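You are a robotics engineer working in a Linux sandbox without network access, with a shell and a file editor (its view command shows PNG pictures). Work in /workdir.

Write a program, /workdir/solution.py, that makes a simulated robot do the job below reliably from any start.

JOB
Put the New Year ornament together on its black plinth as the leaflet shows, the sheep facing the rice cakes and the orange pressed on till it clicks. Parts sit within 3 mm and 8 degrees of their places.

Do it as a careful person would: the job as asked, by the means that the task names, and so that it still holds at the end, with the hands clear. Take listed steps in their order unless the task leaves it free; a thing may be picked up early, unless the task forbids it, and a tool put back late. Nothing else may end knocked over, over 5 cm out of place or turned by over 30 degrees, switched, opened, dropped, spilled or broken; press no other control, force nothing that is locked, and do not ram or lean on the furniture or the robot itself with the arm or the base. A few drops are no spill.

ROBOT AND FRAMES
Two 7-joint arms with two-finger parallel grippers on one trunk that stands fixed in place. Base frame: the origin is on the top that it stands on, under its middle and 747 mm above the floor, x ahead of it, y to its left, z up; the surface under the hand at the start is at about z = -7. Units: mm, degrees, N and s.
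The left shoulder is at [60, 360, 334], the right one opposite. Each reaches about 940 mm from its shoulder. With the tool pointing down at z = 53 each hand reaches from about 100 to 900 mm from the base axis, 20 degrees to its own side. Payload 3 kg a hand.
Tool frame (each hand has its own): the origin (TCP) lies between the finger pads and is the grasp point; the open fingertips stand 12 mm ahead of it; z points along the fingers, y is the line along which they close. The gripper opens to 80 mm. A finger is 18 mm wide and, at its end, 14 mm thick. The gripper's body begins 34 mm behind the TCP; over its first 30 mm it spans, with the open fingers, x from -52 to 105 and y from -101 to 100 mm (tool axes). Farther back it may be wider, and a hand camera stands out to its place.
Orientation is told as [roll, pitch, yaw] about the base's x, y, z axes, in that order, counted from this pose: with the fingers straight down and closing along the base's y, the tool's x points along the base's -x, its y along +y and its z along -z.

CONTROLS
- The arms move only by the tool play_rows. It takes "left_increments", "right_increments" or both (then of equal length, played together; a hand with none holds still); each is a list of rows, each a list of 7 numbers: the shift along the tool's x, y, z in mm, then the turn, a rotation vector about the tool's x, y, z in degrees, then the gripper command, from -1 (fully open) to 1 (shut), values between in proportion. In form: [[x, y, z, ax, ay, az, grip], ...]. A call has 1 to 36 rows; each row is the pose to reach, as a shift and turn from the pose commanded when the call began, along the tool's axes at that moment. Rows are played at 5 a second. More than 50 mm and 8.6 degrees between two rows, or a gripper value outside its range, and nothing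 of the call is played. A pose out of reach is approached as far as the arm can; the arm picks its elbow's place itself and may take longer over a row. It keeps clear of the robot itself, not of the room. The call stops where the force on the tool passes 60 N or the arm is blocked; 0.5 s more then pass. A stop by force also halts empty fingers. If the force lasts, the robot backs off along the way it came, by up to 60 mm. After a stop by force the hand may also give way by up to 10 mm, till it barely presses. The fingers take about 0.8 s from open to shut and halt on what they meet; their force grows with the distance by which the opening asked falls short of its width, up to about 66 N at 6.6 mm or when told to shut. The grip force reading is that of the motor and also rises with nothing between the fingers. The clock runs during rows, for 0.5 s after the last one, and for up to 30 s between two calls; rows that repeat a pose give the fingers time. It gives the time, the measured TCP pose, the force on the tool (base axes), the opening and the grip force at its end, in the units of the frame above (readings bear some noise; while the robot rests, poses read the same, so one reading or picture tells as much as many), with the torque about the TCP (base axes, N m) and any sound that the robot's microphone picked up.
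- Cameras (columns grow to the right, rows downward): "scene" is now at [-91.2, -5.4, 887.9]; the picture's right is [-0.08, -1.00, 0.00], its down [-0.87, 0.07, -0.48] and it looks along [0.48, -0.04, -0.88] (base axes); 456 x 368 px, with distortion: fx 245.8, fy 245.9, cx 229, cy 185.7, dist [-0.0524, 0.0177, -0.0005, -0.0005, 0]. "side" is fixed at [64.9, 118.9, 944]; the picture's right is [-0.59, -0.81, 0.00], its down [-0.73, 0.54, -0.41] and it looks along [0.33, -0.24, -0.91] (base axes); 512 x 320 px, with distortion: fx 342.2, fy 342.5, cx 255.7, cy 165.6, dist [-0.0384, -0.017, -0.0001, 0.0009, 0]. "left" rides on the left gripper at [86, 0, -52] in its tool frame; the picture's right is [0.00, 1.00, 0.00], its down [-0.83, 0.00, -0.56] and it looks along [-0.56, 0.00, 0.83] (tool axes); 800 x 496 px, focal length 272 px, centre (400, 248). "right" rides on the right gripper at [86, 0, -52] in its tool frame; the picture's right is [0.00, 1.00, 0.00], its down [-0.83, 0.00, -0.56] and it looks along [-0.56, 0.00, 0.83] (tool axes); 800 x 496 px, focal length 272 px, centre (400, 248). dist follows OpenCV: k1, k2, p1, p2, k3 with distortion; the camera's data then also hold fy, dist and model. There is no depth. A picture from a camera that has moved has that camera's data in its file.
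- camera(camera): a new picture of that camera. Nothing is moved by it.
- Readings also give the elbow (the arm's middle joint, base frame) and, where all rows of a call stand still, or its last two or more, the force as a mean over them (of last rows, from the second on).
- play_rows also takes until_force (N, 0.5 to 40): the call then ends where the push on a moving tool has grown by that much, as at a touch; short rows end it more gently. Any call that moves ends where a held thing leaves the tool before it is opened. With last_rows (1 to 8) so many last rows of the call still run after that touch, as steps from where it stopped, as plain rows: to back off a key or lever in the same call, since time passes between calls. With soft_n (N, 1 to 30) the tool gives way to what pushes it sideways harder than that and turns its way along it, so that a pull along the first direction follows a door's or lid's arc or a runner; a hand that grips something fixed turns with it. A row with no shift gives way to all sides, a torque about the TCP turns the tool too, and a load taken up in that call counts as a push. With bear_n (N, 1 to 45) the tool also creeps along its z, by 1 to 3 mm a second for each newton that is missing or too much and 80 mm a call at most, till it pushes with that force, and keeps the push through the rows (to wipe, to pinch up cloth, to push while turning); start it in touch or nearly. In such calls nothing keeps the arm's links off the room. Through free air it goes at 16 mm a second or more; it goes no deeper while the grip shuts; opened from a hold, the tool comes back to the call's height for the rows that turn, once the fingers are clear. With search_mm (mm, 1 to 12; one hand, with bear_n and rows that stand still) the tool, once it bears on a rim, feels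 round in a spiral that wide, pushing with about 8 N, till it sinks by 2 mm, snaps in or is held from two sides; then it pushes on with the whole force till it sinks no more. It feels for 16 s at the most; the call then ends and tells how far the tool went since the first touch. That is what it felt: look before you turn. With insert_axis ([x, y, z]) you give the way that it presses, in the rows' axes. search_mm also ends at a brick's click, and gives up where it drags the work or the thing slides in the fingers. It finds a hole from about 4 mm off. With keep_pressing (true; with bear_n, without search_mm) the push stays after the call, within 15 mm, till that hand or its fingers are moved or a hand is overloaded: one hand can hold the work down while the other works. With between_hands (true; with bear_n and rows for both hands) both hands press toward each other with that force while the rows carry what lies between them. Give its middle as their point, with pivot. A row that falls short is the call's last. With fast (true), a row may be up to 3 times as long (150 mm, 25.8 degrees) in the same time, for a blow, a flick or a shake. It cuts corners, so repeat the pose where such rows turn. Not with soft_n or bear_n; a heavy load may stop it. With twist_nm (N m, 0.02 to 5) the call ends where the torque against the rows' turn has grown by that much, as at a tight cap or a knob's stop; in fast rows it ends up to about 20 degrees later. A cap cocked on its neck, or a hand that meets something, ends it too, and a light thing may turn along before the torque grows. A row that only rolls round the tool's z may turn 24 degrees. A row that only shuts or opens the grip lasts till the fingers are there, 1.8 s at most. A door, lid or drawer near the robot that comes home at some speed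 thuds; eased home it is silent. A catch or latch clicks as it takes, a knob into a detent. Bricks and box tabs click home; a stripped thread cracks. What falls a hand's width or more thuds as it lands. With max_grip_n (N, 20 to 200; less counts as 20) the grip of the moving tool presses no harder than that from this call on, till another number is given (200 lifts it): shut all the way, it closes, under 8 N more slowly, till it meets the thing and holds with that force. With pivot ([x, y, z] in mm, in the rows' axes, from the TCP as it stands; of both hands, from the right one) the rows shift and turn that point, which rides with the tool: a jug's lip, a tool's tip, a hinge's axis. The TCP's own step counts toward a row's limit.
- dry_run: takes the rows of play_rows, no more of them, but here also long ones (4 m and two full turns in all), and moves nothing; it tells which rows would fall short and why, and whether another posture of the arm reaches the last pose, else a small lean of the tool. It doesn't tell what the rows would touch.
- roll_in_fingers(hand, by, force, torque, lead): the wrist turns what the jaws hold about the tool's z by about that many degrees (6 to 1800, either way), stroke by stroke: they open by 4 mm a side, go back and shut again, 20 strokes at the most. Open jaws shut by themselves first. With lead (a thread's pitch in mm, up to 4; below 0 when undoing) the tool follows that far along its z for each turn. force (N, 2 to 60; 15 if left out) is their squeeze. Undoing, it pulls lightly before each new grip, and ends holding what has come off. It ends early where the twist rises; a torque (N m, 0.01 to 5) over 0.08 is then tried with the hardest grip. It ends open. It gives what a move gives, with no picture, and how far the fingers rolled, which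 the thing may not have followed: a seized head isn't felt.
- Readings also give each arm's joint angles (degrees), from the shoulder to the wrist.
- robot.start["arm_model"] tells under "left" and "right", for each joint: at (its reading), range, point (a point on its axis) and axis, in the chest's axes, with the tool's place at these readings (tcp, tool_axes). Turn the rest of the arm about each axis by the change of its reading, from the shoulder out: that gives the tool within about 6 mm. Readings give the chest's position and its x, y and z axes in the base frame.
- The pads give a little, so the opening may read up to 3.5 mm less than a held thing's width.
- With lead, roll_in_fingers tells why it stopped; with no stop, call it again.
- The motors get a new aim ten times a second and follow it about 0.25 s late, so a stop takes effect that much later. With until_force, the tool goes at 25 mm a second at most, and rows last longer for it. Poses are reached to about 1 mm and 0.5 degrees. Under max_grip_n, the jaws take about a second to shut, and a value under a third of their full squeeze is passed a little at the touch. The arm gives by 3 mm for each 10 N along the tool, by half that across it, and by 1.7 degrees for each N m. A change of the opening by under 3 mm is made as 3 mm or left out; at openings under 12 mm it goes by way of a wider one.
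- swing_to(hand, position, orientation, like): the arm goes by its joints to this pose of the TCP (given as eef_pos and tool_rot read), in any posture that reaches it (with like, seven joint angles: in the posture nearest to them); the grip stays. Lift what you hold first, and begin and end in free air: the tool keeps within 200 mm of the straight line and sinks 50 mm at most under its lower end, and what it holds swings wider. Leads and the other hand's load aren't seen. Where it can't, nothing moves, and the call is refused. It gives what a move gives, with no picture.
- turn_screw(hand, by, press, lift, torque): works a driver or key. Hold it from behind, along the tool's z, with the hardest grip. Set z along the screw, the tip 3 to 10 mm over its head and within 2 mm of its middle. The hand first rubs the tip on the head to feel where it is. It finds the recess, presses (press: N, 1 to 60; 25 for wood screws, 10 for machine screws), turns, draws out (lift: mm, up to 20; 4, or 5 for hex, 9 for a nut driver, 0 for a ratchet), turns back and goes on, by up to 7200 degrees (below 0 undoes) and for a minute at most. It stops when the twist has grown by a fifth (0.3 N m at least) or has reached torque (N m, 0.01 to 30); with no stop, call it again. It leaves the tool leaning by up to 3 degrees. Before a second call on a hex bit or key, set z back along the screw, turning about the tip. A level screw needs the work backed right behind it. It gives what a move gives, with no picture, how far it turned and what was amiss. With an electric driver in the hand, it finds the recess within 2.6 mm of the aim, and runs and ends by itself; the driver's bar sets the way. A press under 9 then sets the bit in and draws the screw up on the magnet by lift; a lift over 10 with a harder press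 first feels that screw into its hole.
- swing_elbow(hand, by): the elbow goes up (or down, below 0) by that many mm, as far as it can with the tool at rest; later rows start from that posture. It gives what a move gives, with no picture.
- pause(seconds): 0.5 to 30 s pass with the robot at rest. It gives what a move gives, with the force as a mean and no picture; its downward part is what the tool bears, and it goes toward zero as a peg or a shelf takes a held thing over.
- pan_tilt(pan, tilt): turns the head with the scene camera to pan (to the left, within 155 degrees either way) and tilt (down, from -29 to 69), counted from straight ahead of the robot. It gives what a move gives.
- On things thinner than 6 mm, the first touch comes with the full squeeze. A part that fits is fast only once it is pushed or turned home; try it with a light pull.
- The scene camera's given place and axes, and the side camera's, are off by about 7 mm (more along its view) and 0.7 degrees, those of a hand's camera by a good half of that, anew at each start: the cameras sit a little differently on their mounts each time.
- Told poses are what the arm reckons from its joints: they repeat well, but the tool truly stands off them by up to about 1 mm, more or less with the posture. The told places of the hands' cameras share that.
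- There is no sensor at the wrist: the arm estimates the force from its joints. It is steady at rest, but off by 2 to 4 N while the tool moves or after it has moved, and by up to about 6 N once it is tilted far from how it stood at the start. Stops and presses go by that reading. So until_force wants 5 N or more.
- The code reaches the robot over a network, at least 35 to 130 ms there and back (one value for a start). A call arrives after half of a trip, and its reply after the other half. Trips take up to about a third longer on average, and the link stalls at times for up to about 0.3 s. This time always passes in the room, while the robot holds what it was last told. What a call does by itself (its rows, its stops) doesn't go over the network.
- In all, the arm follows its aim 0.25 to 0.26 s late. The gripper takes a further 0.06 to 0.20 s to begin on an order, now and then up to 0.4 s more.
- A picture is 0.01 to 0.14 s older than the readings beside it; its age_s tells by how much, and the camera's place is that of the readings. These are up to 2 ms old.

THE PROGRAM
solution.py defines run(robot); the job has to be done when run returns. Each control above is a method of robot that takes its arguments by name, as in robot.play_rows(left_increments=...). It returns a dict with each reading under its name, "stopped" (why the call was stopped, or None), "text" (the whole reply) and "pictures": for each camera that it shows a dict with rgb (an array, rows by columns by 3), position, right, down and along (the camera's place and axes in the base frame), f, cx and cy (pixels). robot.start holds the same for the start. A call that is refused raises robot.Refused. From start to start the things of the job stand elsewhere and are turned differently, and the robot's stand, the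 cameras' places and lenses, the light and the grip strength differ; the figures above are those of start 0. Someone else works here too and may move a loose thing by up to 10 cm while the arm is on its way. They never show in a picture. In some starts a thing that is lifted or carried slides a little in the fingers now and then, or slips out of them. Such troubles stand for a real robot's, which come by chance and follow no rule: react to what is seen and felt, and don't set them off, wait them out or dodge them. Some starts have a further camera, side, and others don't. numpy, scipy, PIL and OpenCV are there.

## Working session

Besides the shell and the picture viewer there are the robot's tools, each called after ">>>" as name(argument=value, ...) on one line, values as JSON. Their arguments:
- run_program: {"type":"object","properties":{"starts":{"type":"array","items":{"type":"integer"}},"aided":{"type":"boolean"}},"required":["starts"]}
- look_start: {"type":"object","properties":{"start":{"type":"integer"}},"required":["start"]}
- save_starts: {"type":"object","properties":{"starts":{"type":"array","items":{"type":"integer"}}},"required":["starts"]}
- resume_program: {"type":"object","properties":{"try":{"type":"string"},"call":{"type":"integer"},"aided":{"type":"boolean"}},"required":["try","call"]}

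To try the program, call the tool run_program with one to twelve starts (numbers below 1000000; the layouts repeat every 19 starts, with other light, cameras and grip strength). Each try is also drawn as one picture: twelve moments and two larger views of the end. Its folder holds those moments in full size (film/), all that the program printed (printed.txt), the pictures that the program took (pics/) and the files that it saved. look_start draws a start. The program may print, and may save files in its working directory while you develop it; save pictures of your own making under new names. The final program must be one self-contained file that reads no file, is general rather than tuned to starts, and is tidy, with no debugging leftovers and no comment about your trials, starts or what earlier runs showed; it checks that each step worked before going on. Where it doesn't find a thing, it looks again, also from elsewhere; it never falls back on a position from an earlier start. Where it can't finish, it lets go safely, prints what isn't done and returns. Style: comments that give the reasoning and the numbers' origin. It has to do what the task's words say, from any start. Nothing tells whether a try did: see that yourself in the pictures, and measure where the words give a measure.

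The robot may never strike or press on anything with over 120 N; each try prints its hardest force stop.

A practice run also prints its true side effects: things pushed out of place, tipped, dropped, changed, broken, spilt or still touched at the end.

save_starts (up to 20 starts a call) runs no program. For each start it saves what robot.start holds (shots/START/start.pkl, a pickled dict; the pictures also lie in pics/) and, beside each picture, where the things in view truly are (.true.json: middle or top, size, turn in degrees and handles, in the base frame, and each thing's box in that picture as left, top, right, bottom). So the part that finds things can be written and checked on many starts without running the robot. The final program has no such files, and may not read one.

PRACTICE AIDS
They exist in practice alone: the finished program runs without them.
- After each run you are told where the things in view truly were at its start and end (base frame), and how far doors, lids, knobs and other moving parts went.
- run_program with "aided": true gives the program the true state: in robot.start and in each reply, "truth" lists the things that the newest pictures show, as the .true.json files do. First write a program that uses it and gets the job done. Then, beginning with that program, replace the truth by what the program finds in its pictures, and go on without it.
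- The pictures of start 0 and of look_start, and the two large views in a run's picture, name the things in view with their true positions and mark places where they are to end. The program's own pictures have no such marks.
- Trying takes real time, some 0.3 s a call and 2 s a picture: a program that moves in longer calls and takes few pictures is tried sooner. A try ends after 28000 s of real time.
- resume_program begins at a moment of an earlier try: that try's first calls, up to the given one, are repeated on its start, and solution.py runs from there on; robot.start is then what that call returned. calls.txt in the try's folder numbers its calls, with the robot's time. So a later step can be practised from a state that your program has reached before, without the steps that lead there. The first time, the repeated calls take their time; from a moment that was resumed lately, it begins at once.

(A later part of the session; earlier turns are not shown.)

```bash
cd /workdir && cat src/40_vision.py src/45_scene.py
```

```text
# ---------------------------------------------------------------- seeing
# A thing is measured by laying its model's edges on the edges in pictures of the hands' cameras.

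LEAST, TYPICAL, MOST = np.array(list(PAINTS.values()), np.float32).transpose(2, 0, 1)
VIVID = [list(PAINTS).index(paint) for paint in ('red', 'orange', 'gold', 'green', 'white')]
BLUR = np.float32([0.06, 0.1, 0.2])  # how softly a paint's range ends, in each of its measures


def likeness(tones, paint):
    """1 where a colour lies in the paint's range, falling to 0 outside it."""
    excess = np.maximum(np.maximum(LEAST[paint] - tones, tones - MOST[paint]), 0) / BLUR
    return np.exp(-0.5 * (excess ** 2).sum(-1))


class Thing:
    """A model and where it is."""

    def __init__(self, name, shape, pose):
        self.name, self.shape, self.pose = name, shape, pose

    def at(self, pose):
        return Thing(self.name, self.shape, pose)

    @property
    def middle(self):
        return carry(self.pose, self.shape.middle)

    def cast(self, origin, rays):
        back = inv(self.pose)
        return self.shape.cast(carry(back, origin), rays @ back[:3, :3].T)


class View:
    """A picture from a hand's camera."""

    def __init__(self, picture, arm):
        self.arm, self.tool, self.told = arm, arm.pose, frame(picture['position'])
        self.told[:3, :3] = Rotation.from_matrix(np.c_[picture['right'], picture['down'], picture['along']]).as_matrix()
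        self.focal, self.centre = picture['f'], np.array([picture['cx'], picture['cy']]) - 0.5
        self.rgb = picture['rgb'].astype(np.float32)
        # Paper, fingers and cakes are white, so the palest tenth of the picture shows its colour cast.
        colours = self.rgb[::3, ::3].reshape(-1, 3)
        colours = colours[colours.max(1) <= max(249, np.median(colours.max(1)))]
        self.white = np.median(colours[colours.min(1) >= np.percentile(colours.min(1), 90)], 0) + 1
        self.fingers = [Thing('finger', FINGER, self.tool @ finger) for finger in finger_frames(arm.gap)]
        self.held = [arm.held.at(self.tool @ arm.held.pose)] if arm.held else []

    @property
    def pose(self):
        return self.told @ self.arm.mount_error

    def project(self, points):
        local = carry(inv(self.pose), points)
        return self.centre + self.focal * local[..., :2] / np.maximum(local[..., 2:], 1)

    def rays(self, pixels):
        return np.c_[(pixels - self.centre) / self.focal, np.ones(len(pixels))] @ self.pose[:3, :3].T

    def shows(self, pixels, margin=4):
        return (np.abs(pixels - self.centre) < self.centre - margin).all(-1)

    def colours(self, pixels):
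        return cv2.remap(self.rgb, pixels.astype(np.float32), None, cv2.INTER_LINEAR)

    def tones(self, colours):
        """The measures in which PAINTS are told; the 0.08 keeps the grain of dark places down."""
        return np.log(colours / self.white + 0.08) @ np.float32([[1, 0, 0.5], [-1, 1, 0.5], [0, -1, 0]])

    def hidden(self, points, others):
        """Which points lie behind the fingers, what they hold or the other things."""
        eye, hidden = self.pose[:3, 3], np.zeros(len(points), bool)
        rays = points - eye
        lengths = norm(rays, axis=1)
        for other in self.fingers + self.held + list(others):
            to = other.middle - eye
            near = ~hidden & (norm(np.cross(rays, to), axis=1) < other.shape.radius * lengths)
            if near.any():
                hidden[near] = (1 - other.cast(eye, rays[near])[0]) * lengths[near] > 0.3
        return hidden


def outline(thing, eye, focal, spacing, wanted=None):
    """Points on the edges of a thing that show from the eye, spacing pixels apart; for each a step of one
    pixel across the edge, and the paints before and behind that step."""
    shape, back = thing.shape, inv(thing.pose)
    edges, origin = shape.edges, carry(back, eye)
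    first, second = edges[:, 6:9] @ origin + edges[:, 9] > 0, edges[:, 10:13] @ origin + edges[:, 13] > 0
    sharp = (edges[:, 6:9] * edges[:, 10:13]).sum(1) < 0.5  # gentler creases are shaded smoothly
    edges = edges[(first != second) | first & sharp]
    a, b = carry(thing.pose, edges[:, :3]) - eye, carry(thing.pose, edges[:, 3:6]) - eye
    across = np.cross(a, b)
    lengths = focal * norm(across, axis=1) / (norm(a, axis=1) * norm(b, axis=1))
    marks = np.arange(spacing / 2, lengths.sum(), spacing)
    k = np.searchsorted(np.cumsum(lengths), marks)
    rays = a[k] + ((np.cumsum(lengths)[k] - marks) / lengths[k])[:, None] * (b - a)[k]
    steps = across[k] * (norm(rays, axis=1) / norm(across[k], axis=1) / focal)[:, None]
    keep = np.flatnonzero(wanted(eye + rays)) if wanted else np.arange(len(rays))
    keep = keep[(1 - thing.cast(eye, rays[keep])[0]) * norm(rays[keep], axis=1) < 0.3]
    rays, steps = rays[keep], steps[keep]
    far, piece, face = [r.reshape(2, -1) for r in thing.cast(eye, np.vstack([rays - 0.7 * steps, rays + 0.7 * steps]))]
    paints, normals = np.where(np.isfinite(far), shape.paints[piece], 0), shape.planes[face, :3]
    jump = np.abs(np.diff(np.minimum(far, 9), axis=0))[0] * norm(rays, axis=1) > 4
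    real = (paints[0] != paints[1]) | (paints[0] > 0) & (jump | ((normals[0] * normals[1]).sum(1) < 0.5))
    return eye + rays[real], steps[real], paints[:, real]


class Edges:
    """A thing's outline in one view, with the offset and the strength of the picture's edge at each point."""

    def __init__(self, thing, view, reach, others=(), spacing=3):
        points, steps, paints = outline(thing, view.pose[:3, 3], view.focal, spacing,
                                        lambda points: view.shows(view.project(points)))
        clear = ~(view.hidden(points - 3 * steps, others) | view.hidden(points + 3 * steps, others))
        self.view, self.points, paints = view, points[clear], paints[:, clear]
        pixels = view.project(self.points)
        along = view.project(self.points + 0.01 * np.cross(self.points - view.pose[:3, 3], steps[clear])) - pixels
        along /= norm(along, axis=1)[:, None]
        self.normals = along @ [[0, -1], [1, 0]]
        self.counts = np.where(paints[0] == paints[1], 0.4, 1.0)  # a crease shows only in a lucky light
        self.offsets = self.strengths = np.zeros(0)
        if not len(pixels):
            return
        offsets = np.arange(-reach - 1.5, reach + 1.6, 0.5)
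        lines = pixels[:, None] + offsets[:, None] * self.normals[:, None]
        strips = [view.colours(lines + side * along[:, None]) for side in (-1, 0, 1)]
        colours = sum(strips) / 3
        change, sideways = norm(colours[:, 2:] - colours[:, :-2], axis=2), norm(strips[2] - strips[0], axis=2)[:, 3:-3]
        before, here, after = change[:, 1:-3], change[:, 2:-2], change[:, 3:-1]
        tones = view.tones(colours)
        # An edge counts if it is distinct, runs the right way, and has the right paints on its two sides.
        least = 4 + 0.05 * norm(colours[:, 3:-3], axis=2)
        strength = here ** 2 / (here ** 2 + least ** 2 + 0.6 * sideways ** 2) * (here >= before) * (here > after)
        seen, expected = (tones[:, 6:] - tones[:, :-6]) / BLUR, (TYPICAL[paints[1]] - TYPICAL[paints[0]]) / BLUR
        agreement = (seen * expected[:, None]).sum(2) / (norm(seen, axis=2) * norm(expected, axis=1)[:, None] + 1e-6)
        sure = np.clip(norm(expected, axis=1) / 2 - 0.5, 0, 1)[:, None]
        strength *= 1 - sure * np.clip(0.6 - 1.2 * agreement, 0, 1)
        strength *= (0.6 + 0.4 * likeness(tones[:, :-6], paints[0, :, None])) * (0.6 + 0.4 * likeness(tones[:, 6:], paints[1, :, None]))
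        offsets = offsets[3:-3] + 0.25 * (before - after) / np.minimum(before - 2 * here + after, -1e-6)
        best = np.arange(len(pixels)), (strength * np.exp(-(np.minimum(np.abs(offsets), 99) / reach) ** 2)).argmax(1)
        self.strengths = strength[best]
        self.offsets = np.where(self.strengths > 0, offsets[best], 0)
        # The models are good to about 0.15 mm. Errors along an outline hang together, so many points
        # tell little more than twenty.
        noise = np.hypot(0.15 + reach / 15, 0.15 * view.focal / norm(self.points - view.pose[:3, 3], axis=1))
        self.weights = self.strengths * self.counts / (1 + (self.offsets / (0.3 + reach / 4)) ** 2) ** 2
        self.weights *= 20 / (20 + len(pixels)) / noise ** 2

    def slopes(self):
        """How far the offsets move with a shift of each point (base axes), and with the camera's pose."""
        local = carry(inv(self.view.pose), self.points)
        slopes = self.view.focal / local[:, 2:] * np.c_[self.normals, -(self.normals * local[:, :2]).sum(1) / local[:, 2]]
        return slopes @ self.view.pose[:3, :3].T, -np.c_[slopes, np.radians(np.cross(local, slopes))]


def support(thing, views, others=()):
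    """The share of a thing's outline that the pictures bear out, and how many of its points they show."""
    found = shown = 0
    for view in views:
        edges = Edges(thing, view, 2, others)
        found += (edges.counts * edges.strengths * np.exp(-(edges.offsets / 1.3) ** 2)).sum()
        shown += edges.counts.sum()
    return found / (shown + 3), shown


def fit(thing, views, slack, reaches, others=(), pivot=None, calibrate=0.0):
    """The thing moved onto its edges in the pictures, looking as many pixels far as each of reaches in turn.
    slack is how far it may be off, in shifts along and turns about the axes of pivot. With calibrate, the
    share by which its size may be off, that size and the mounts of the cameras are fitted, too."""
    pivot = frame(thing.middle) if pivot is None else pivot
    arms = list(dict.fromkeys(view.arm for view in views)) if calibrate else []
    slack = np.r_[slack, calibrate or 1e-6, [3, 3, 5, 0.4, 0.4, 0.4] * len(arms)]
    unknowns = np.r_[np.zeros(7), [x for arm in arms for x in (*arm.mount_error[:3, 3], *turn_of(arm.mount_error))]]
    start = inv(pivot) @ thing.pose
    for reach in reaches:
        normal, pull = np.diag(slack ** -2.0), -unknowns / slack ** 2
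        for view in views:
            edges = Edges(thing, view, reach, others, max(2.5, reach * 0.7))
            if len(edges.points):
                slopes, camera = edges.slopes()
                slopes, levers = slopes @ pivot[:3, :3], carry(inv(pivot), edges.points) - unknowns[:3]
                rows = np.column_stack([slopes, np.radians(np.cross(levers, slopes)), (levers * slopes).sum(1),
                                        *[camera * (arm is view.arm) for arm in arms]])
                normal += rows.T @ (rows * edges.weights[:, None])
                pull += rows.T @ (edges.offsets * edges.weights)
        unknowns += np.linalg.solve(normal, pull)
        size = np.diag([1 + unknowns[6]] * 3 + [1]) if calibrate else np.eye(4)
        thing = thing.at(pivot @ frame(unknowns[:3], unknowns[3:6]) @ size @ start)
        for arm, error in zip(arms, unknowns[7:].reshape(-1, 6)):
            arm.mount_error = frame(error[:3], error[3:])
    return thing


def best_fit(guesses, views, slack, reach, others=(), pivot=None):
    """The support of the guess that fits best, and that guess fitted."""
    fits = [fit(guess, views, slack, np.geomspace(reach, 1.5, 5), others, pivot) for guess in guesses]
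    return max(((support(thing, views, others)[0], thing) for thing in fits), key=lambda found: found[0])


class Map:
    """Pictures laid on level planes and averaged, to find where a model's view from above fits in."""
    TURNS = 8  # directions of edges that are told apart

    def __init__(self, views, centre, half, step, blind=()):
        self.views, self.step, self.layers = views, step, {}
        self.size = tuple(int(2 * h / step) for h in half)
        self.corner = np.array(centre[:2]) - half
        self.pictures = []
        for view in views:
            fine = step * view.focal / max(view.pose[2, 3] - centre[2], 80)  # pixels to a cell
            clear = np.ones(view.rgb.shape[:2], np.uint8)
            for thing in view.fingers + view.held + list(blind):
                for piece in thing.shape.pieces:
                    cv2.fillConvexPoly(clear, cv2.convexHull(view.project(carry(thing.pose, piece)).astype(np.int32)), 0)
            self.pictures.append(np.dstack([cv2.GaussianBlur(view.rgb, (0, 0), 0.3 * fine), cv2.erode(clear, np.ones((9, 9)))]))

    def layer(self, height):
        """For each cell at that height, how like each paint it is and how like an edge in each direction."""
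        if height not in self.layers:
            total, seen = np.zeros((len(PAINTS) + self.TURNS, *self.size[::-1]), np.float32), 0
            cells = np.array([[self.step, 0, self.corner[0]], [0, self.step, self.corner[1]], [0, 0, height], [0, 0, 1]])
            for view, picture in zip(self.views, self.pictures):
                lens = np.array([[view.focal, 0, view.centre[0]], [0, view.focal, view.centre[1]], [0, 0, 1]])
                warp = lens @ inv(view.pose)[:3] @ cells
                flat = cv2.warpPerspective(picture, warp, self.size, flags=cv2.INTER_LINEAR | cv2.WARP_INVERSE_MAP)
                depth = warp[2, 0] * np.arange(self.size[0]) + warp[2, 1] * np.arange(self.size[1])[:, None] + warp[2, 2]
                weight = cv2.erode(flat[..., 3], np.ones((3, 3))) * (depth > 20) * np.float32(300 / np.maximum(depth, 150))
                tones = view.tones(flat[..., :3])
                gx, gy = [cv2.Sobel(tones / BLUR, -1, k, 1 - k, scale=1 / 8) for k in (1, 0)]
                xx, xy, yy = [(a * b) @ np.ones(3, np.float32) for a, b in ((gx, gx), (gx, gy), (gy, gy))]
                for paint in range(1, len(PAINTS)):
                    total[paint] += weight * likeness(tones, paint)
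                for k, a in enumerate(np.arange(self.TURNS) * 2 * np.pi / self.TURNS):
                    along = np.maximum(((xx - yy) * float(np.cos(a)) + 2 * xy * float(np.sin(a))) / (xx + yy + 0.12), 0)
                    total[len(PAINTS) + k] += weight * cv2.dilate(along ** 2, np.ones((2, 2)))
                seen = seen + weight
            self.layers[height] = total / (seen + 0.3)
        return self.layers[height]

    def match(self, points, slopes, paints, weights, yaw):
        """For each cell, the weighted sum of what lies under a set of marks that is centred there and turned
        by yaw. A mark asks for its paint or, where it has none, for an edge with its slope."""
        (w, h), total, rise = self.size, np.zeros(self.size[::-1], np.float32), 2 * self.step
        shifts = np.round(carry(spin(yaw), points)[:, :2] / self.step).astype(int)
        kinds = np.where(paints, paints, len(PAINTS) + np.round((slopes + yaw) * self.TURNS / 180).astype(int) % self.TURNS)
        for z, kind, (x, y), weight in zip(points[:, 2].tolist(), kinds, shifts.tolist(), weights.tolist()):
            layer = self.layer(rise * round(z / rise))
            total[max(-y, 0):h - y, max(-x, 0):w - x] += weight * layer[kind, max(y, 0):h + y, max(x, 0):w + x]
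        return total

    def search(self, thing, yaws, count):
        """The best few places for a thing that lies as this one does, turned by any of the yaws."""
        thing = thing.at(frame((*-thing.middle[:2], 0)) @ thing.pose)
        eye, radius = thing.middle + 3000 * UP, thing.shape.radius
        points, steps, paints = outline(thing, eye, 3000 / self.step, max(1.0, radius / self.step / 12),
                                        lambda points: points[:, 2] < 150)  # what is higher shows in too few views
        # Each edge should show, with the thing's paint on its side of it and not on the other.
        marks = [(point, np.degrees(np.arctan2(step[1], step[0])), 0, 1) for point, step in zip(points, steps)]
        for side, way in (0, -1), (1, 1):
            for point, step, paint, other in zip(points, steps, paints[side], paints[1 - side]):
                if paint and paint != other:
                    marks += [(point + way * step, 0, paint, 0.6), (point - way * step * (1 if other else 2), 0, paint, -0.6)]
        marks = [*map(np.array, zip(*marks))]
        scores = np.array([self.match(*marks, yaw) for yaw in yaws]) / len(points)
        # And none of its vivid paints may be missing.
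        rays = np.c_[np.mgrid[-radius:radius:24j, -radius:radius:24j].reshape(2, -1).T, np.full(576, -3000)]
        far, piece, _ = thing.cast(eye, rays)
        hit = np.isfinite(far)
        points, paints = eye + rays[hit] * far[hit, None], thing.shape.paints[piece[hit]]
        for paint in VIVID:
            patch = points[paints == paint]
            if len(patch) > 0.06 * len(points):
                patch = patch[::len(patch) // 12 + 1]
                ones = np.ones(len(patch), int)
                scores *= np.minimum([0.3 + 1.4 * self.match(patch, ones, paint * ones, ones / len(ones), yaw) for yaw in yaws], 1)
        found, spread = [], int(max(12, radius / 3) / self.step)
        for _ in range(count):
            k, y, x = np.unravel_index(scores.argmax(), scores.shape)
            place = frame((*(self.corner + (x * self.step, y * self.step)), 0)) @ spin(yaws[k])
            found.append((scores[k, y, x], thing.at(place @ thing.pose)))
            scores[np.abs(wrap(yaws - yaws[k])) < 60, max(y - spread, 0):y + spread, max(x - spread, 0):x + spread] = 0
        return found


# ---------------------------------------------------------------- what is where

FOUND, DOUBTED = 0.3, 0.2  # a thing in its place has a support of about 0.5, a mere guess of about 0.1
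WHOLE_TABLE = (370, 0), (290, 640)  # middle and half size of the part of the table that the arms work on


def turned(name, pose):
    """The poses that look like this one."""
    return [pose @ spin(a) for a in (range(0, 360, 15) if name in ROUND else [0])]


class Scene:
    """The table and the things on it, as last seen."""

    def __init__(self):
        self.table = -5.0  # the middle of its range, until it is measured
        self.leaflet = self.plinth = None
        self.trays, self.loose = [], []
        self.placed = {}  # the part of each step that is done
        self.resize(0.965)

    def resize(self, scale):
        self.scale = scale
        self.shapes = {name: Shape(model, 1 if name in ('leaflet', 'easel') else scale) for name, model in MODELS.items()}

    def new(self, name, turn=(0, 0, 0), floor=0.0):
        """A thing turned like that, with its lowest point that far over the table."""
        shape, pose = self.shapes[name], frame(turn=turn)
        return Thing(name, shape, raised(pose, self.table + floor - carry(pose, shape.corners)[:, 2].min()))

    def others(self, *things):
        return [t for t in (self.plinth, *self.trays, *self.loose, *self.placed.values()) if t and t not in things]

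    def seat(self, step):
        return self.plinth.pose @ frame(np.multiply(step.seat, self.scale))

    def goals(self, step):
        """The poses in which a part may be let go at its seat, each with a cost."""
        seat = self.seat(step)
        goals = [(0, pose) for pose in turned(step.name, seat)]
        if step.name == 'sheep':
            # The bamboo behind it is in the way of an upright hand. Tipped forward on its front edge by up
            # to 14 degrees, the sheep's base still fits its shallow socket, and falls back into it.
            edge = frame((0, -10.7 * self.scale, 0))
            goals += [(1 + tip / 10, seat @ frame((0, 0.5, 0)) @ edge @ frame(turn=(tip, 0, 0)) @ inv(edge)) for tip in (8, 11, 14)]
        return goals

    def missing(self):
        """The names of the parts whose places aren't known."""
        wanted = collections.Counter(step.name for step in STEPS)
        return list((wanted - collections.Counter(part.name for part in self.others())).elements())

    def move_plinth(self, pose):
        for part in self.placed.values():
            part.pose = pose @ inv(self.plinth.pose) @ part.pose
        self.plinth.pose = pose

    def grounded(self, thing):
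        """The thing let down on to the table, a tray's floor or the plinth, whichever is under its middle."""
        floor = self.table
        for base, height in [(tray, FLOOR) for tray in self.trays] + [(self.plinth, SLAB)]:
            if base and thing.name in RESTS:
                if (np.abs(carry(inv(base.pose), thing.middle)[:2]) < base.shape.corners.max(0)[:2]).all():
                    floor = self.table + height * self.scale
        return thing.at(raised(thing.pose, floor - carry(thing.pose, thing.shape.corners)[:, 2].min()))

    def settle(self, thing, views, others, off=6.0):
        """Fit a resting thing that is up to off mm out; gives its support and the thing."""
        views = sorted((v for v in views if v.shows(v.project(thing.middle), -thing.shape.radius)),
                       key=lambda v: norm(v.pose[:3, 3] - thing.middle))[:4]
        if not views:
            return 0, thing
        axis = thing.pose[:3, 2]
        rolls = thing.name in ('bamboo', *ROUND) and abs(axis[2]) < 0.3
        tilt = 0.3 if abs(axis[2]) > 0.99 else 4
        pivot = frame(thing.middle) @ spin(np.degrees(np.arctan2(axis[1], axis[0])))
        slack = off, off, 0.6, 30 if rolls else tilt, tilt, 12 * min(1, 50 / thing.shape.radius)
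        reach = np.clip(off * views[0].focal / norm(views[0].pose[:3, 3] - thing.middle), 3, 14)
        return best_fit([thing], views, slack, reach, others, pivot)

    def chart(self, views, area=WHOLE_TABLE, step=3.0, blind=()):
        """A map of that part of the table, leaving out the leaflet, which has pictures of all the parts."""
        return Map(views, (*area[0], self.table), np.array(area[1]), step, [t for t in (self.leaflet, *blind) if t])

    def find(self, name, chart, yaws=(-180, 180)):
        """The likeliest place on the chart for one more thing of that name, lying any way, and its support."""
        guesses, others = [], self.others()
        for turn in RESTS.get(name, [(0, 0, 0)]):
            thing = self.new(name, turn, FLOOR / 2 if name in RESTS else 0)
            step = min(30, np.degrees(1.5 * chart.step / np.abs(thing.shape.corners[:, :2]).max()))
            turns = np.zeros(1) if name in ROUND and turn[1] % 180 == 0 else np.arange(*yaws, step)
            guesses += [(score * (1.3 if turn == (0, 0, 0) else 1), t) for score, t in chart.search(thing, turns, 10)]
        alike = [o for o in others if (o.name in RESTS) == (name in RESTS) and o.name != name or o.name == name != 'plinth']
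        guesses = [t for _, t in sorted(guesses, key=lambda g: -g[0]) if all(norm(t.middle - o.middle) > 18 for o in alike)]
        others = [o for o in others if not o.name == name == 'plinth']
        fits = [self.settle(self.grounded(t), chart.views, others, 2 * chart.step) for t in guesses[:12]]
        # Parts mostly stand upright, so another rest has to be clearly better.
        return max(fits, key=lambda f: f[0] + 0.04 * f[1].pose[2, 2], default=(0, None))

    def find_tray(self, chart):
        """Add a tray, turned so that its rack fits, and the screen or the sign if it stands in that rack."""
        score, tray = self.find('tray', chart, (0, 180))
        if score < DOUBTED:
            return
        options = []
        for name, turn in itertools.product(RACKS, (0, 90, 180, 270)):
            if all(other.name != name + ' tray' for other in self.trays):
                whole = Thing(name + ' tray', self.shapes[name + ' tray'], tray.pose @ spin(turn))
                whole = self.settle(whole, chart.views, self.others(), 4)[1]
                score, part = self.settle(self.racked(whole), chart.views, self.others() + [whole], 2)
                options.append((score + 2 * support(whole, chart.views, self.others() + [part])[0], score, whole, part))
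        _, score, whole, part = max(options, key=lambda option: option[0])
        self.trays.append(whole)
        if score > DOUBTED and part.name in self.missing():
            self.loose.append(part)

    def racked(self, tray):
        name = tray.name.split()[0]
        return Thing(name, self.shapes[name], tray.pose @ frame(np.multiply(RACKS[name], self.scale)))

    def find_missing(self, views, area=WHOLE_TABLE, on_plinth=False):
        """Look in the pictures for whatever has no known place. The plinth's colours are much like the
        parts', so it is left out unless asked for."""
        chart = self.chart(views, area, blind=[] if on_plinth else [self.plinth, *self.placed.values()])
        for _ in range(2 - len(self.trays)):
            self.find_tray(chart)
        for name in self.missing():
            options = [self.settle(self.racked(tray), views, self.others(), 2) for tray in self.trays if tray.name == name + ' tray']
            if not options or options[0][0] < FOUND:
                options.append(self.find(name, chart))
            score, part = max(options, key=lambda option: option[0])
            if score > FOUND:
                self.loose.append(part)
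```

```bash
cd /workdir && cat src/50_plan.py
```

```text
# ---------------------------------------------------------------- planning

HOVER = 70.0  # the hand looks at a part from this far back, and leaves it by as much
SPARE, RELEASE = 14.0, 10.0  # the jaws are this much wider than a part as they come, and as they go
MOST_LEAN = 65.0

Grip = collections.namedtuple('Grip', 'pose width cost')  # pose: the tool in the part's frame
Pick = collections.namedtuple('Pick', 'arm joints grip')


@functools.lru_cache(None)
def grips(name, shape, scale):
    """The ways to hold a part: both pads meet it well, and the hand's body stays off it."""
    found = []
    for point, yaws, cost in PINCHES[name]:
        for yaw, lean, back in itertools.product(yaws, range(-135, 136, 15), (0, 3, 5.5, 8)):
            pose = backed(tool_pose(np.multiply(point, scale), yaw) @ frame(turn=(0, lean, 0)), back)
            x, y, z = carry(inv(pose), shape.cloud).T
            passed, padded = y[(np.abs(x) < 10) & (z < 13)], y[(np.abs(x) < 8) & (-6 < z) & (z < 11)]
            if len(padded) and np.ptp(passed) - np.ptp(padded) < 0.8:
                pose = pose @ frame((0, (padded.max() + padded.min()) / 2, 0))
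                if HAND.distance(carry(inv(pose), shape.cloud[z < -25])).min(initial=99) > 3:
                    found.append(Grip(pose, np.ptp(padded), cost + 0.08 * back))
    return found


def lean_cost(tool):
    lean = np.degrees(np.arccos(max(-1, min(1, -tool[2, 2]))))
    return (lean / 40) ** 2 if lean < MOST_LEAN else np.inf


def stretch_cost(arm, tool):
    """An arm works best with its wrist some 480 mm from its shoulder, and hardly folds to under 290."""
    way = norm(tool[:3, 3] - 210 * tool[:3, 2] - arm.shoulder)
    return ((way - 480) / 350) ** 2 + max(0, 310 - way) / 15


class Planner:
    """Finds grips and ways that keep clear of the scene as it is now, leaving out the part in question."""

    def __init__(self, scene, part=None):
        self.scene, self.things = scene, scene.others(part)
        easel = [Thing('easel', scene.shapes['easel'], scene.leaflet.pose)] if scene.leaflet else []
        # The screen has play in its slot, and may lean either way.
        leaning = [t.at(t.pose @ frame(turn=(lean, 0, 0))) for t in self.things if t.name == 'screen' for lean in (-3, 3)]
        self.room = Room(scene.table, [carry(t.pose, t.shape.cloud) for t in self.things + easel + leaning])
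        self.top = max((carry(t.pose, t.shape.corners)[:, 2].max() - scene.table for t in self.things), default=0)

    def stance_cost(self, tool, gap, target, rise=0.0):
        """How bad it is to stand there, having come along the fingers or down by rise, and to see the target."""
        body, fingers = self.room.hand_clearance(tool, gap)
        if fingers < 1.2:
            return np.inf
        fingers = np.inf  # a floor close under the fingertips does no harm, so they are rated farther back
        for pose in [backed(tool, way) for way in (4, 15, 35, HOVER)] + [raised(tool, rise * k) for k in (0.3, 0.6, 1)]:
            body, fingers = np.minimum((body, fingers), self.room.hand_clearance(pose, gap))
            if body < 2 or fingers < 1.2:
                return np.inf
        eye = carry(raised(tool, 15), CAMERA)
        hidden = any(thing.cast(eye, (target - eye)[None])[0][0] < 0.8 for thing in self.things)
        return (max(0, 15 - body) / 9) ** 2 + (max(0, 6 - fingers) / 4) ** 2 + hidden

    def clear(self, poses, gap, held, margin):
        for pose in poses:
            if min(self.room.hand_clearance(pose, gap)) < margin:
                return False
            if held and self.room.part_clearance(pose @ held.pose, held.shape) < min(margin, 15):
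                return False
        return True

    def reach(self, arm, joints, poses):
        """The joints at the end of a path, if the arm can follow it with its links clear."""
        track = arm.model.follow(joints, poses)
        if track is not None and all(self.room.arm_clearance(*arm.model.balls(q)) > 5 for q in track[::-2]):
            return track[-1] if track else joints

    def route(self, arm, joints, start, goal, gap, held=None, lowest=0):
        """Up, across and down again: the three legs and the joints at their end, or None. Things may have been
        moved, so it crosses over the tallest of them. It may bow forward, as the arm can't fold tightly
        enough to pass close by its shoulder."""
        hang = max(12, goal[2, 3] - carry(goal @ held.pose, held.shape.corners)[:, 2].min()) if held else 12
        level = max(min(start[2, 3], goal[2, 3]), self.scene.table + max(lowest, self.top + hang + 12))
        for extra, bow in itertools.product((0, 360, -360), (0, 70, 140)):
            if abs(wrap(unfold(goal)[3] - unfold(start)[3]) + extra) > 320 or bow > norm(goal[:2, 3] - start[:2, 3]) / 2:
                continue
            for height in np.arange(level, max(level, 400) + 1, 35):
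                a, b = (raised(pose, max(0, height - pose[2, 3])) for pose in (start, goal))
                across = line(a, b, extra, 20, bow)
                if self.clear(across[2:-2], gap, held, 22) and self.clear(across[:2] + across[-2:] + line(b, goal, step=20), gap, held, 2):
                    legs = [line(start, a), line(a, b, extra, bow=bow), line(b, goal)]
                    legs = [[] if np.allclose(leg[-1], begin) else leg for leg, begin in zip(legs, (start, a, b))]
                    end = self.reach(arm, joints, sum(legs, []))
                    if end is not None:
                        return legs, end
                    break

    def postures(self, arm, tool):
        """Postures high over the table from which the arm may come down to that pose."""
        x, y, _ = backed(tool, 150)[:3, 3] - arm.shoulder
        bearing = np.clip(np.degrees(np.arctan2(y, x)), -75, 75)
        for elbow, turns in itertools.product((0, 30, -30), (0, 360, -360)):
            joints = arm.posture(bearing, unfold(tool)[3] + turns, elbow)
            if arm.model.limits[0, 6] + 10 < joints[6] < arm.model.limits[1, 6] - 10:
                yield joints

    def placings(self, grip, goals, depth):
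        """The goals to which a part can be taken in that grip, with their costs, best first."""
        options = []
        for cost, goal in goals:
            tool = goal @ grip.pose
            cost += lean_cost(tool)
            if cost < np.inf:
                cost += self.stance_cost(tool, grip.width + RELEASE, goal[:3, 3] + depth * UP, depth + 25)
            if cost < np.inf:
                options.append((cost, goal))
        return sorted(options, key=lambda option: option[0])

    def carry_to(self, arm, joints, start, part, grip, options, depth):
        """The best of those goals that the arm can get the part to from start, and the way to over it."""
        def effort(option):
            tool = option[1] @ grip.pose
            return option[0] + stretch_cost(arm, tool) + abs(wrap(unfold(tool)[3] - unfold(start)[3])) / 400

        for _, goal in sorted(options, key=effort)[:8]:
            tool = goal @ grip.pose
            over = raised(tool, depth + 25)
            way = self.route(arm, joints, start, over, grip.width, part.at(inv(grip.pose)))
            if way and self.reach(arm, way[1], line(over, tool) + line(tool, backed(tool, HOVER))) is not None:
                return goal, way[0]

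    def pick(self, arms, part, goals, depth, shunned=()):
        """The best arm, posture and grip to take the part to one of the goals, or None.
        Candidates are rated by their leans at first, and fully only when they come to the top."""
        ways = grips(part.name, part.shape, self.scene.scale)
        placings = functools.lru_cache(None)(lambda k: self.placings(ways[k], goals, depth))
        queue, count, poses = [], itertools.count(), turned(part.name, part.pose)
        for k, grip in enumerate(ways):
            least, there = min(((cost + lean_cost(goal @ grip.pose), goal @ grip.pose) for cost, goal in goals), key=lambda g: g[0])
            for tool, arm in itertools.product([pose @ grip.pose for pose in poses], arms):
                cost = grip.cost + least + lean_cost(tool)
                if cost < np.inf:
                    queue.append((cost + stretch_cost(arm, tool) + stretch_cost(arm, there), next(count), least, 0, k, arm, tool))
        heapq.heapify(queue)
        failed = list(shunned) * 2
        while queue and len(failed) < 2 * len(shunned) + 50:
            cost, _, assumed, counted, k, arm, tool = heapq.heappop(queue)
            # What is like a failed try comes later.
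            cost += sum(other is arm and np.trace(pose[:3, :3].T @ tool[:3, :3]) > 2.5 for other, pose in failed[counted:])
            if assumed is not None:
                cost += self.stance_cost(tool, min(ways[k].width + SPARE, OPEN), part.middle, 30)
                cost += placings(k)[0][0] - assumed if cost < np.inf and placings(k) else np.inf
            if cost == np.inf:
                continue
            if queue and cost > queue[0][0]:
                heapq.heappush(queue, (cost, next(count), None, len(failed), k, arm, tool))
                continue
            failed.append((arm, tool))
            hover, lifted = backed(tool, HOVER), self.lifted(tool, part)
            for joints in self.postures(arm, tool):
                way = self.route(arm, joints, arm.model.forward(joints)[0], hover, ways[k].width + SPARE)
                end = self.reach(arm, way[1], line(hover, tool) + line(tool, lifted)) if way else None
                if end is not None and self.carry_to(arm, end, lifted, part, ways[k], placings(k), depth):
                    return Pick(arm, joints, ways[k]._replace(pose=inv(part.pose) @ tool))

    def lifted(self, tool, part):
        """Where the hand goes with a part that it has just gripped: out of any rack or socket, or off the peg."""
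        plinth = self.scene.plinth
        on_peg = norm(carry(inv(plinth.pose), part.middle)[:2] - np.multiply((0, -12), self.scene.scale)) < 10
        return raised(tool, 65 if on_peg else 30)

    def stations(self, part, turns):
        """Goals for setting a part down for a while, in any of these attitudes. The trays' floors are the
        only places known to be bare, and the most open spots on them are taken."""
        scene, goals = self.scene, []
        standing = cKDTree(self.room.points[self.room.points[:, 2] > scene.table + 14, :2])
        for tray in scene.trays:
            spots = carry(tray.pose, list(itertools.product((-36, -18, 0, 18, 36), (-45, -22, 0, 22, 45), [0])))[:, :2]
            room = np.minimum(standing.query(spots)[0], 130)
            for _ in range(2):
                spot, cost = spots[room.argmax()], (130 - room.max()) / 100
                room[norm(spots - spot, axis=1) < 50] = 0
                for turn in turns:
                    pose = scene.grounded(part.at(frame((*(spot - part.at(turn).middle[:2]), 0)) @ turn)).pose
                    if self.room.part_clearance(raised(pose, 4), part.shape) > 3:
                        goals.append((cost, pose))
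        return goals

    def waypoints(self, part, seat):
        """Lists of goals that bring a part nearer to how it is to stand at its seat, the most helpful first."""
        scene, yaws = self.scene, [spin(a) for a in range(0, 360, 30)]
        now = part.pose.copy()
        now[:3, 3] = 0
        if part.name in RACKS:  # these can't stand by themselves
            yield [(0, scene.racked(tray).pose) for tray in scene.trays if tray.name == part.name + ' tray']
        else:
            yield self.stations(part, yaws if part.name in ROUND else [spin(heading(seat))])
            for rest in (frame(turn=turn) for turn in RESTS[part.name]):
                if rest[2, 2] > now[2, 2] + 0.2:
                    yield self.stations(part, [yaw @ rest for yaw in yaws])
        if now[2, 2] < 0.9:
            yield self.stations(part, [yaw @ now for yaw in yaws[3:10:3]])

    def detour(self, arms, part, seat, shunned):
        """For a part that no grip takes straight to its seat: what to move first, with its pick and its goals.
        That is the part itself or, if it is boxed in, a neighbour."""
        depth = RACK_DEPTH * self.scene.scale
        for goals in self.waypoints(part, seat):
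            goals = [(cost, goal) for cost, goal in goals if norm(part.at(goal).middle - part.middle) > 30]
            pick = goals and self.pick(arms, part, goals, depth, shunned)
            if pick:
                return part, pick, goals
        for other in sorted(self.scene.loose, key=lambda other: norm(other.middle - part.middle))[1:4]:
            planner = Planner(self.scene, other)
            goals = [(cost, goal) for cost, goal in next(planner.waypoints(other, other.pose))
                     if norm(other.at(goal).middle - part.middle) > norm(other.middle - part.middle) + 30]
            pick = goals and planner.pick(arms, other, goals, depth)
            if pick:
                return other, pick, goals
```

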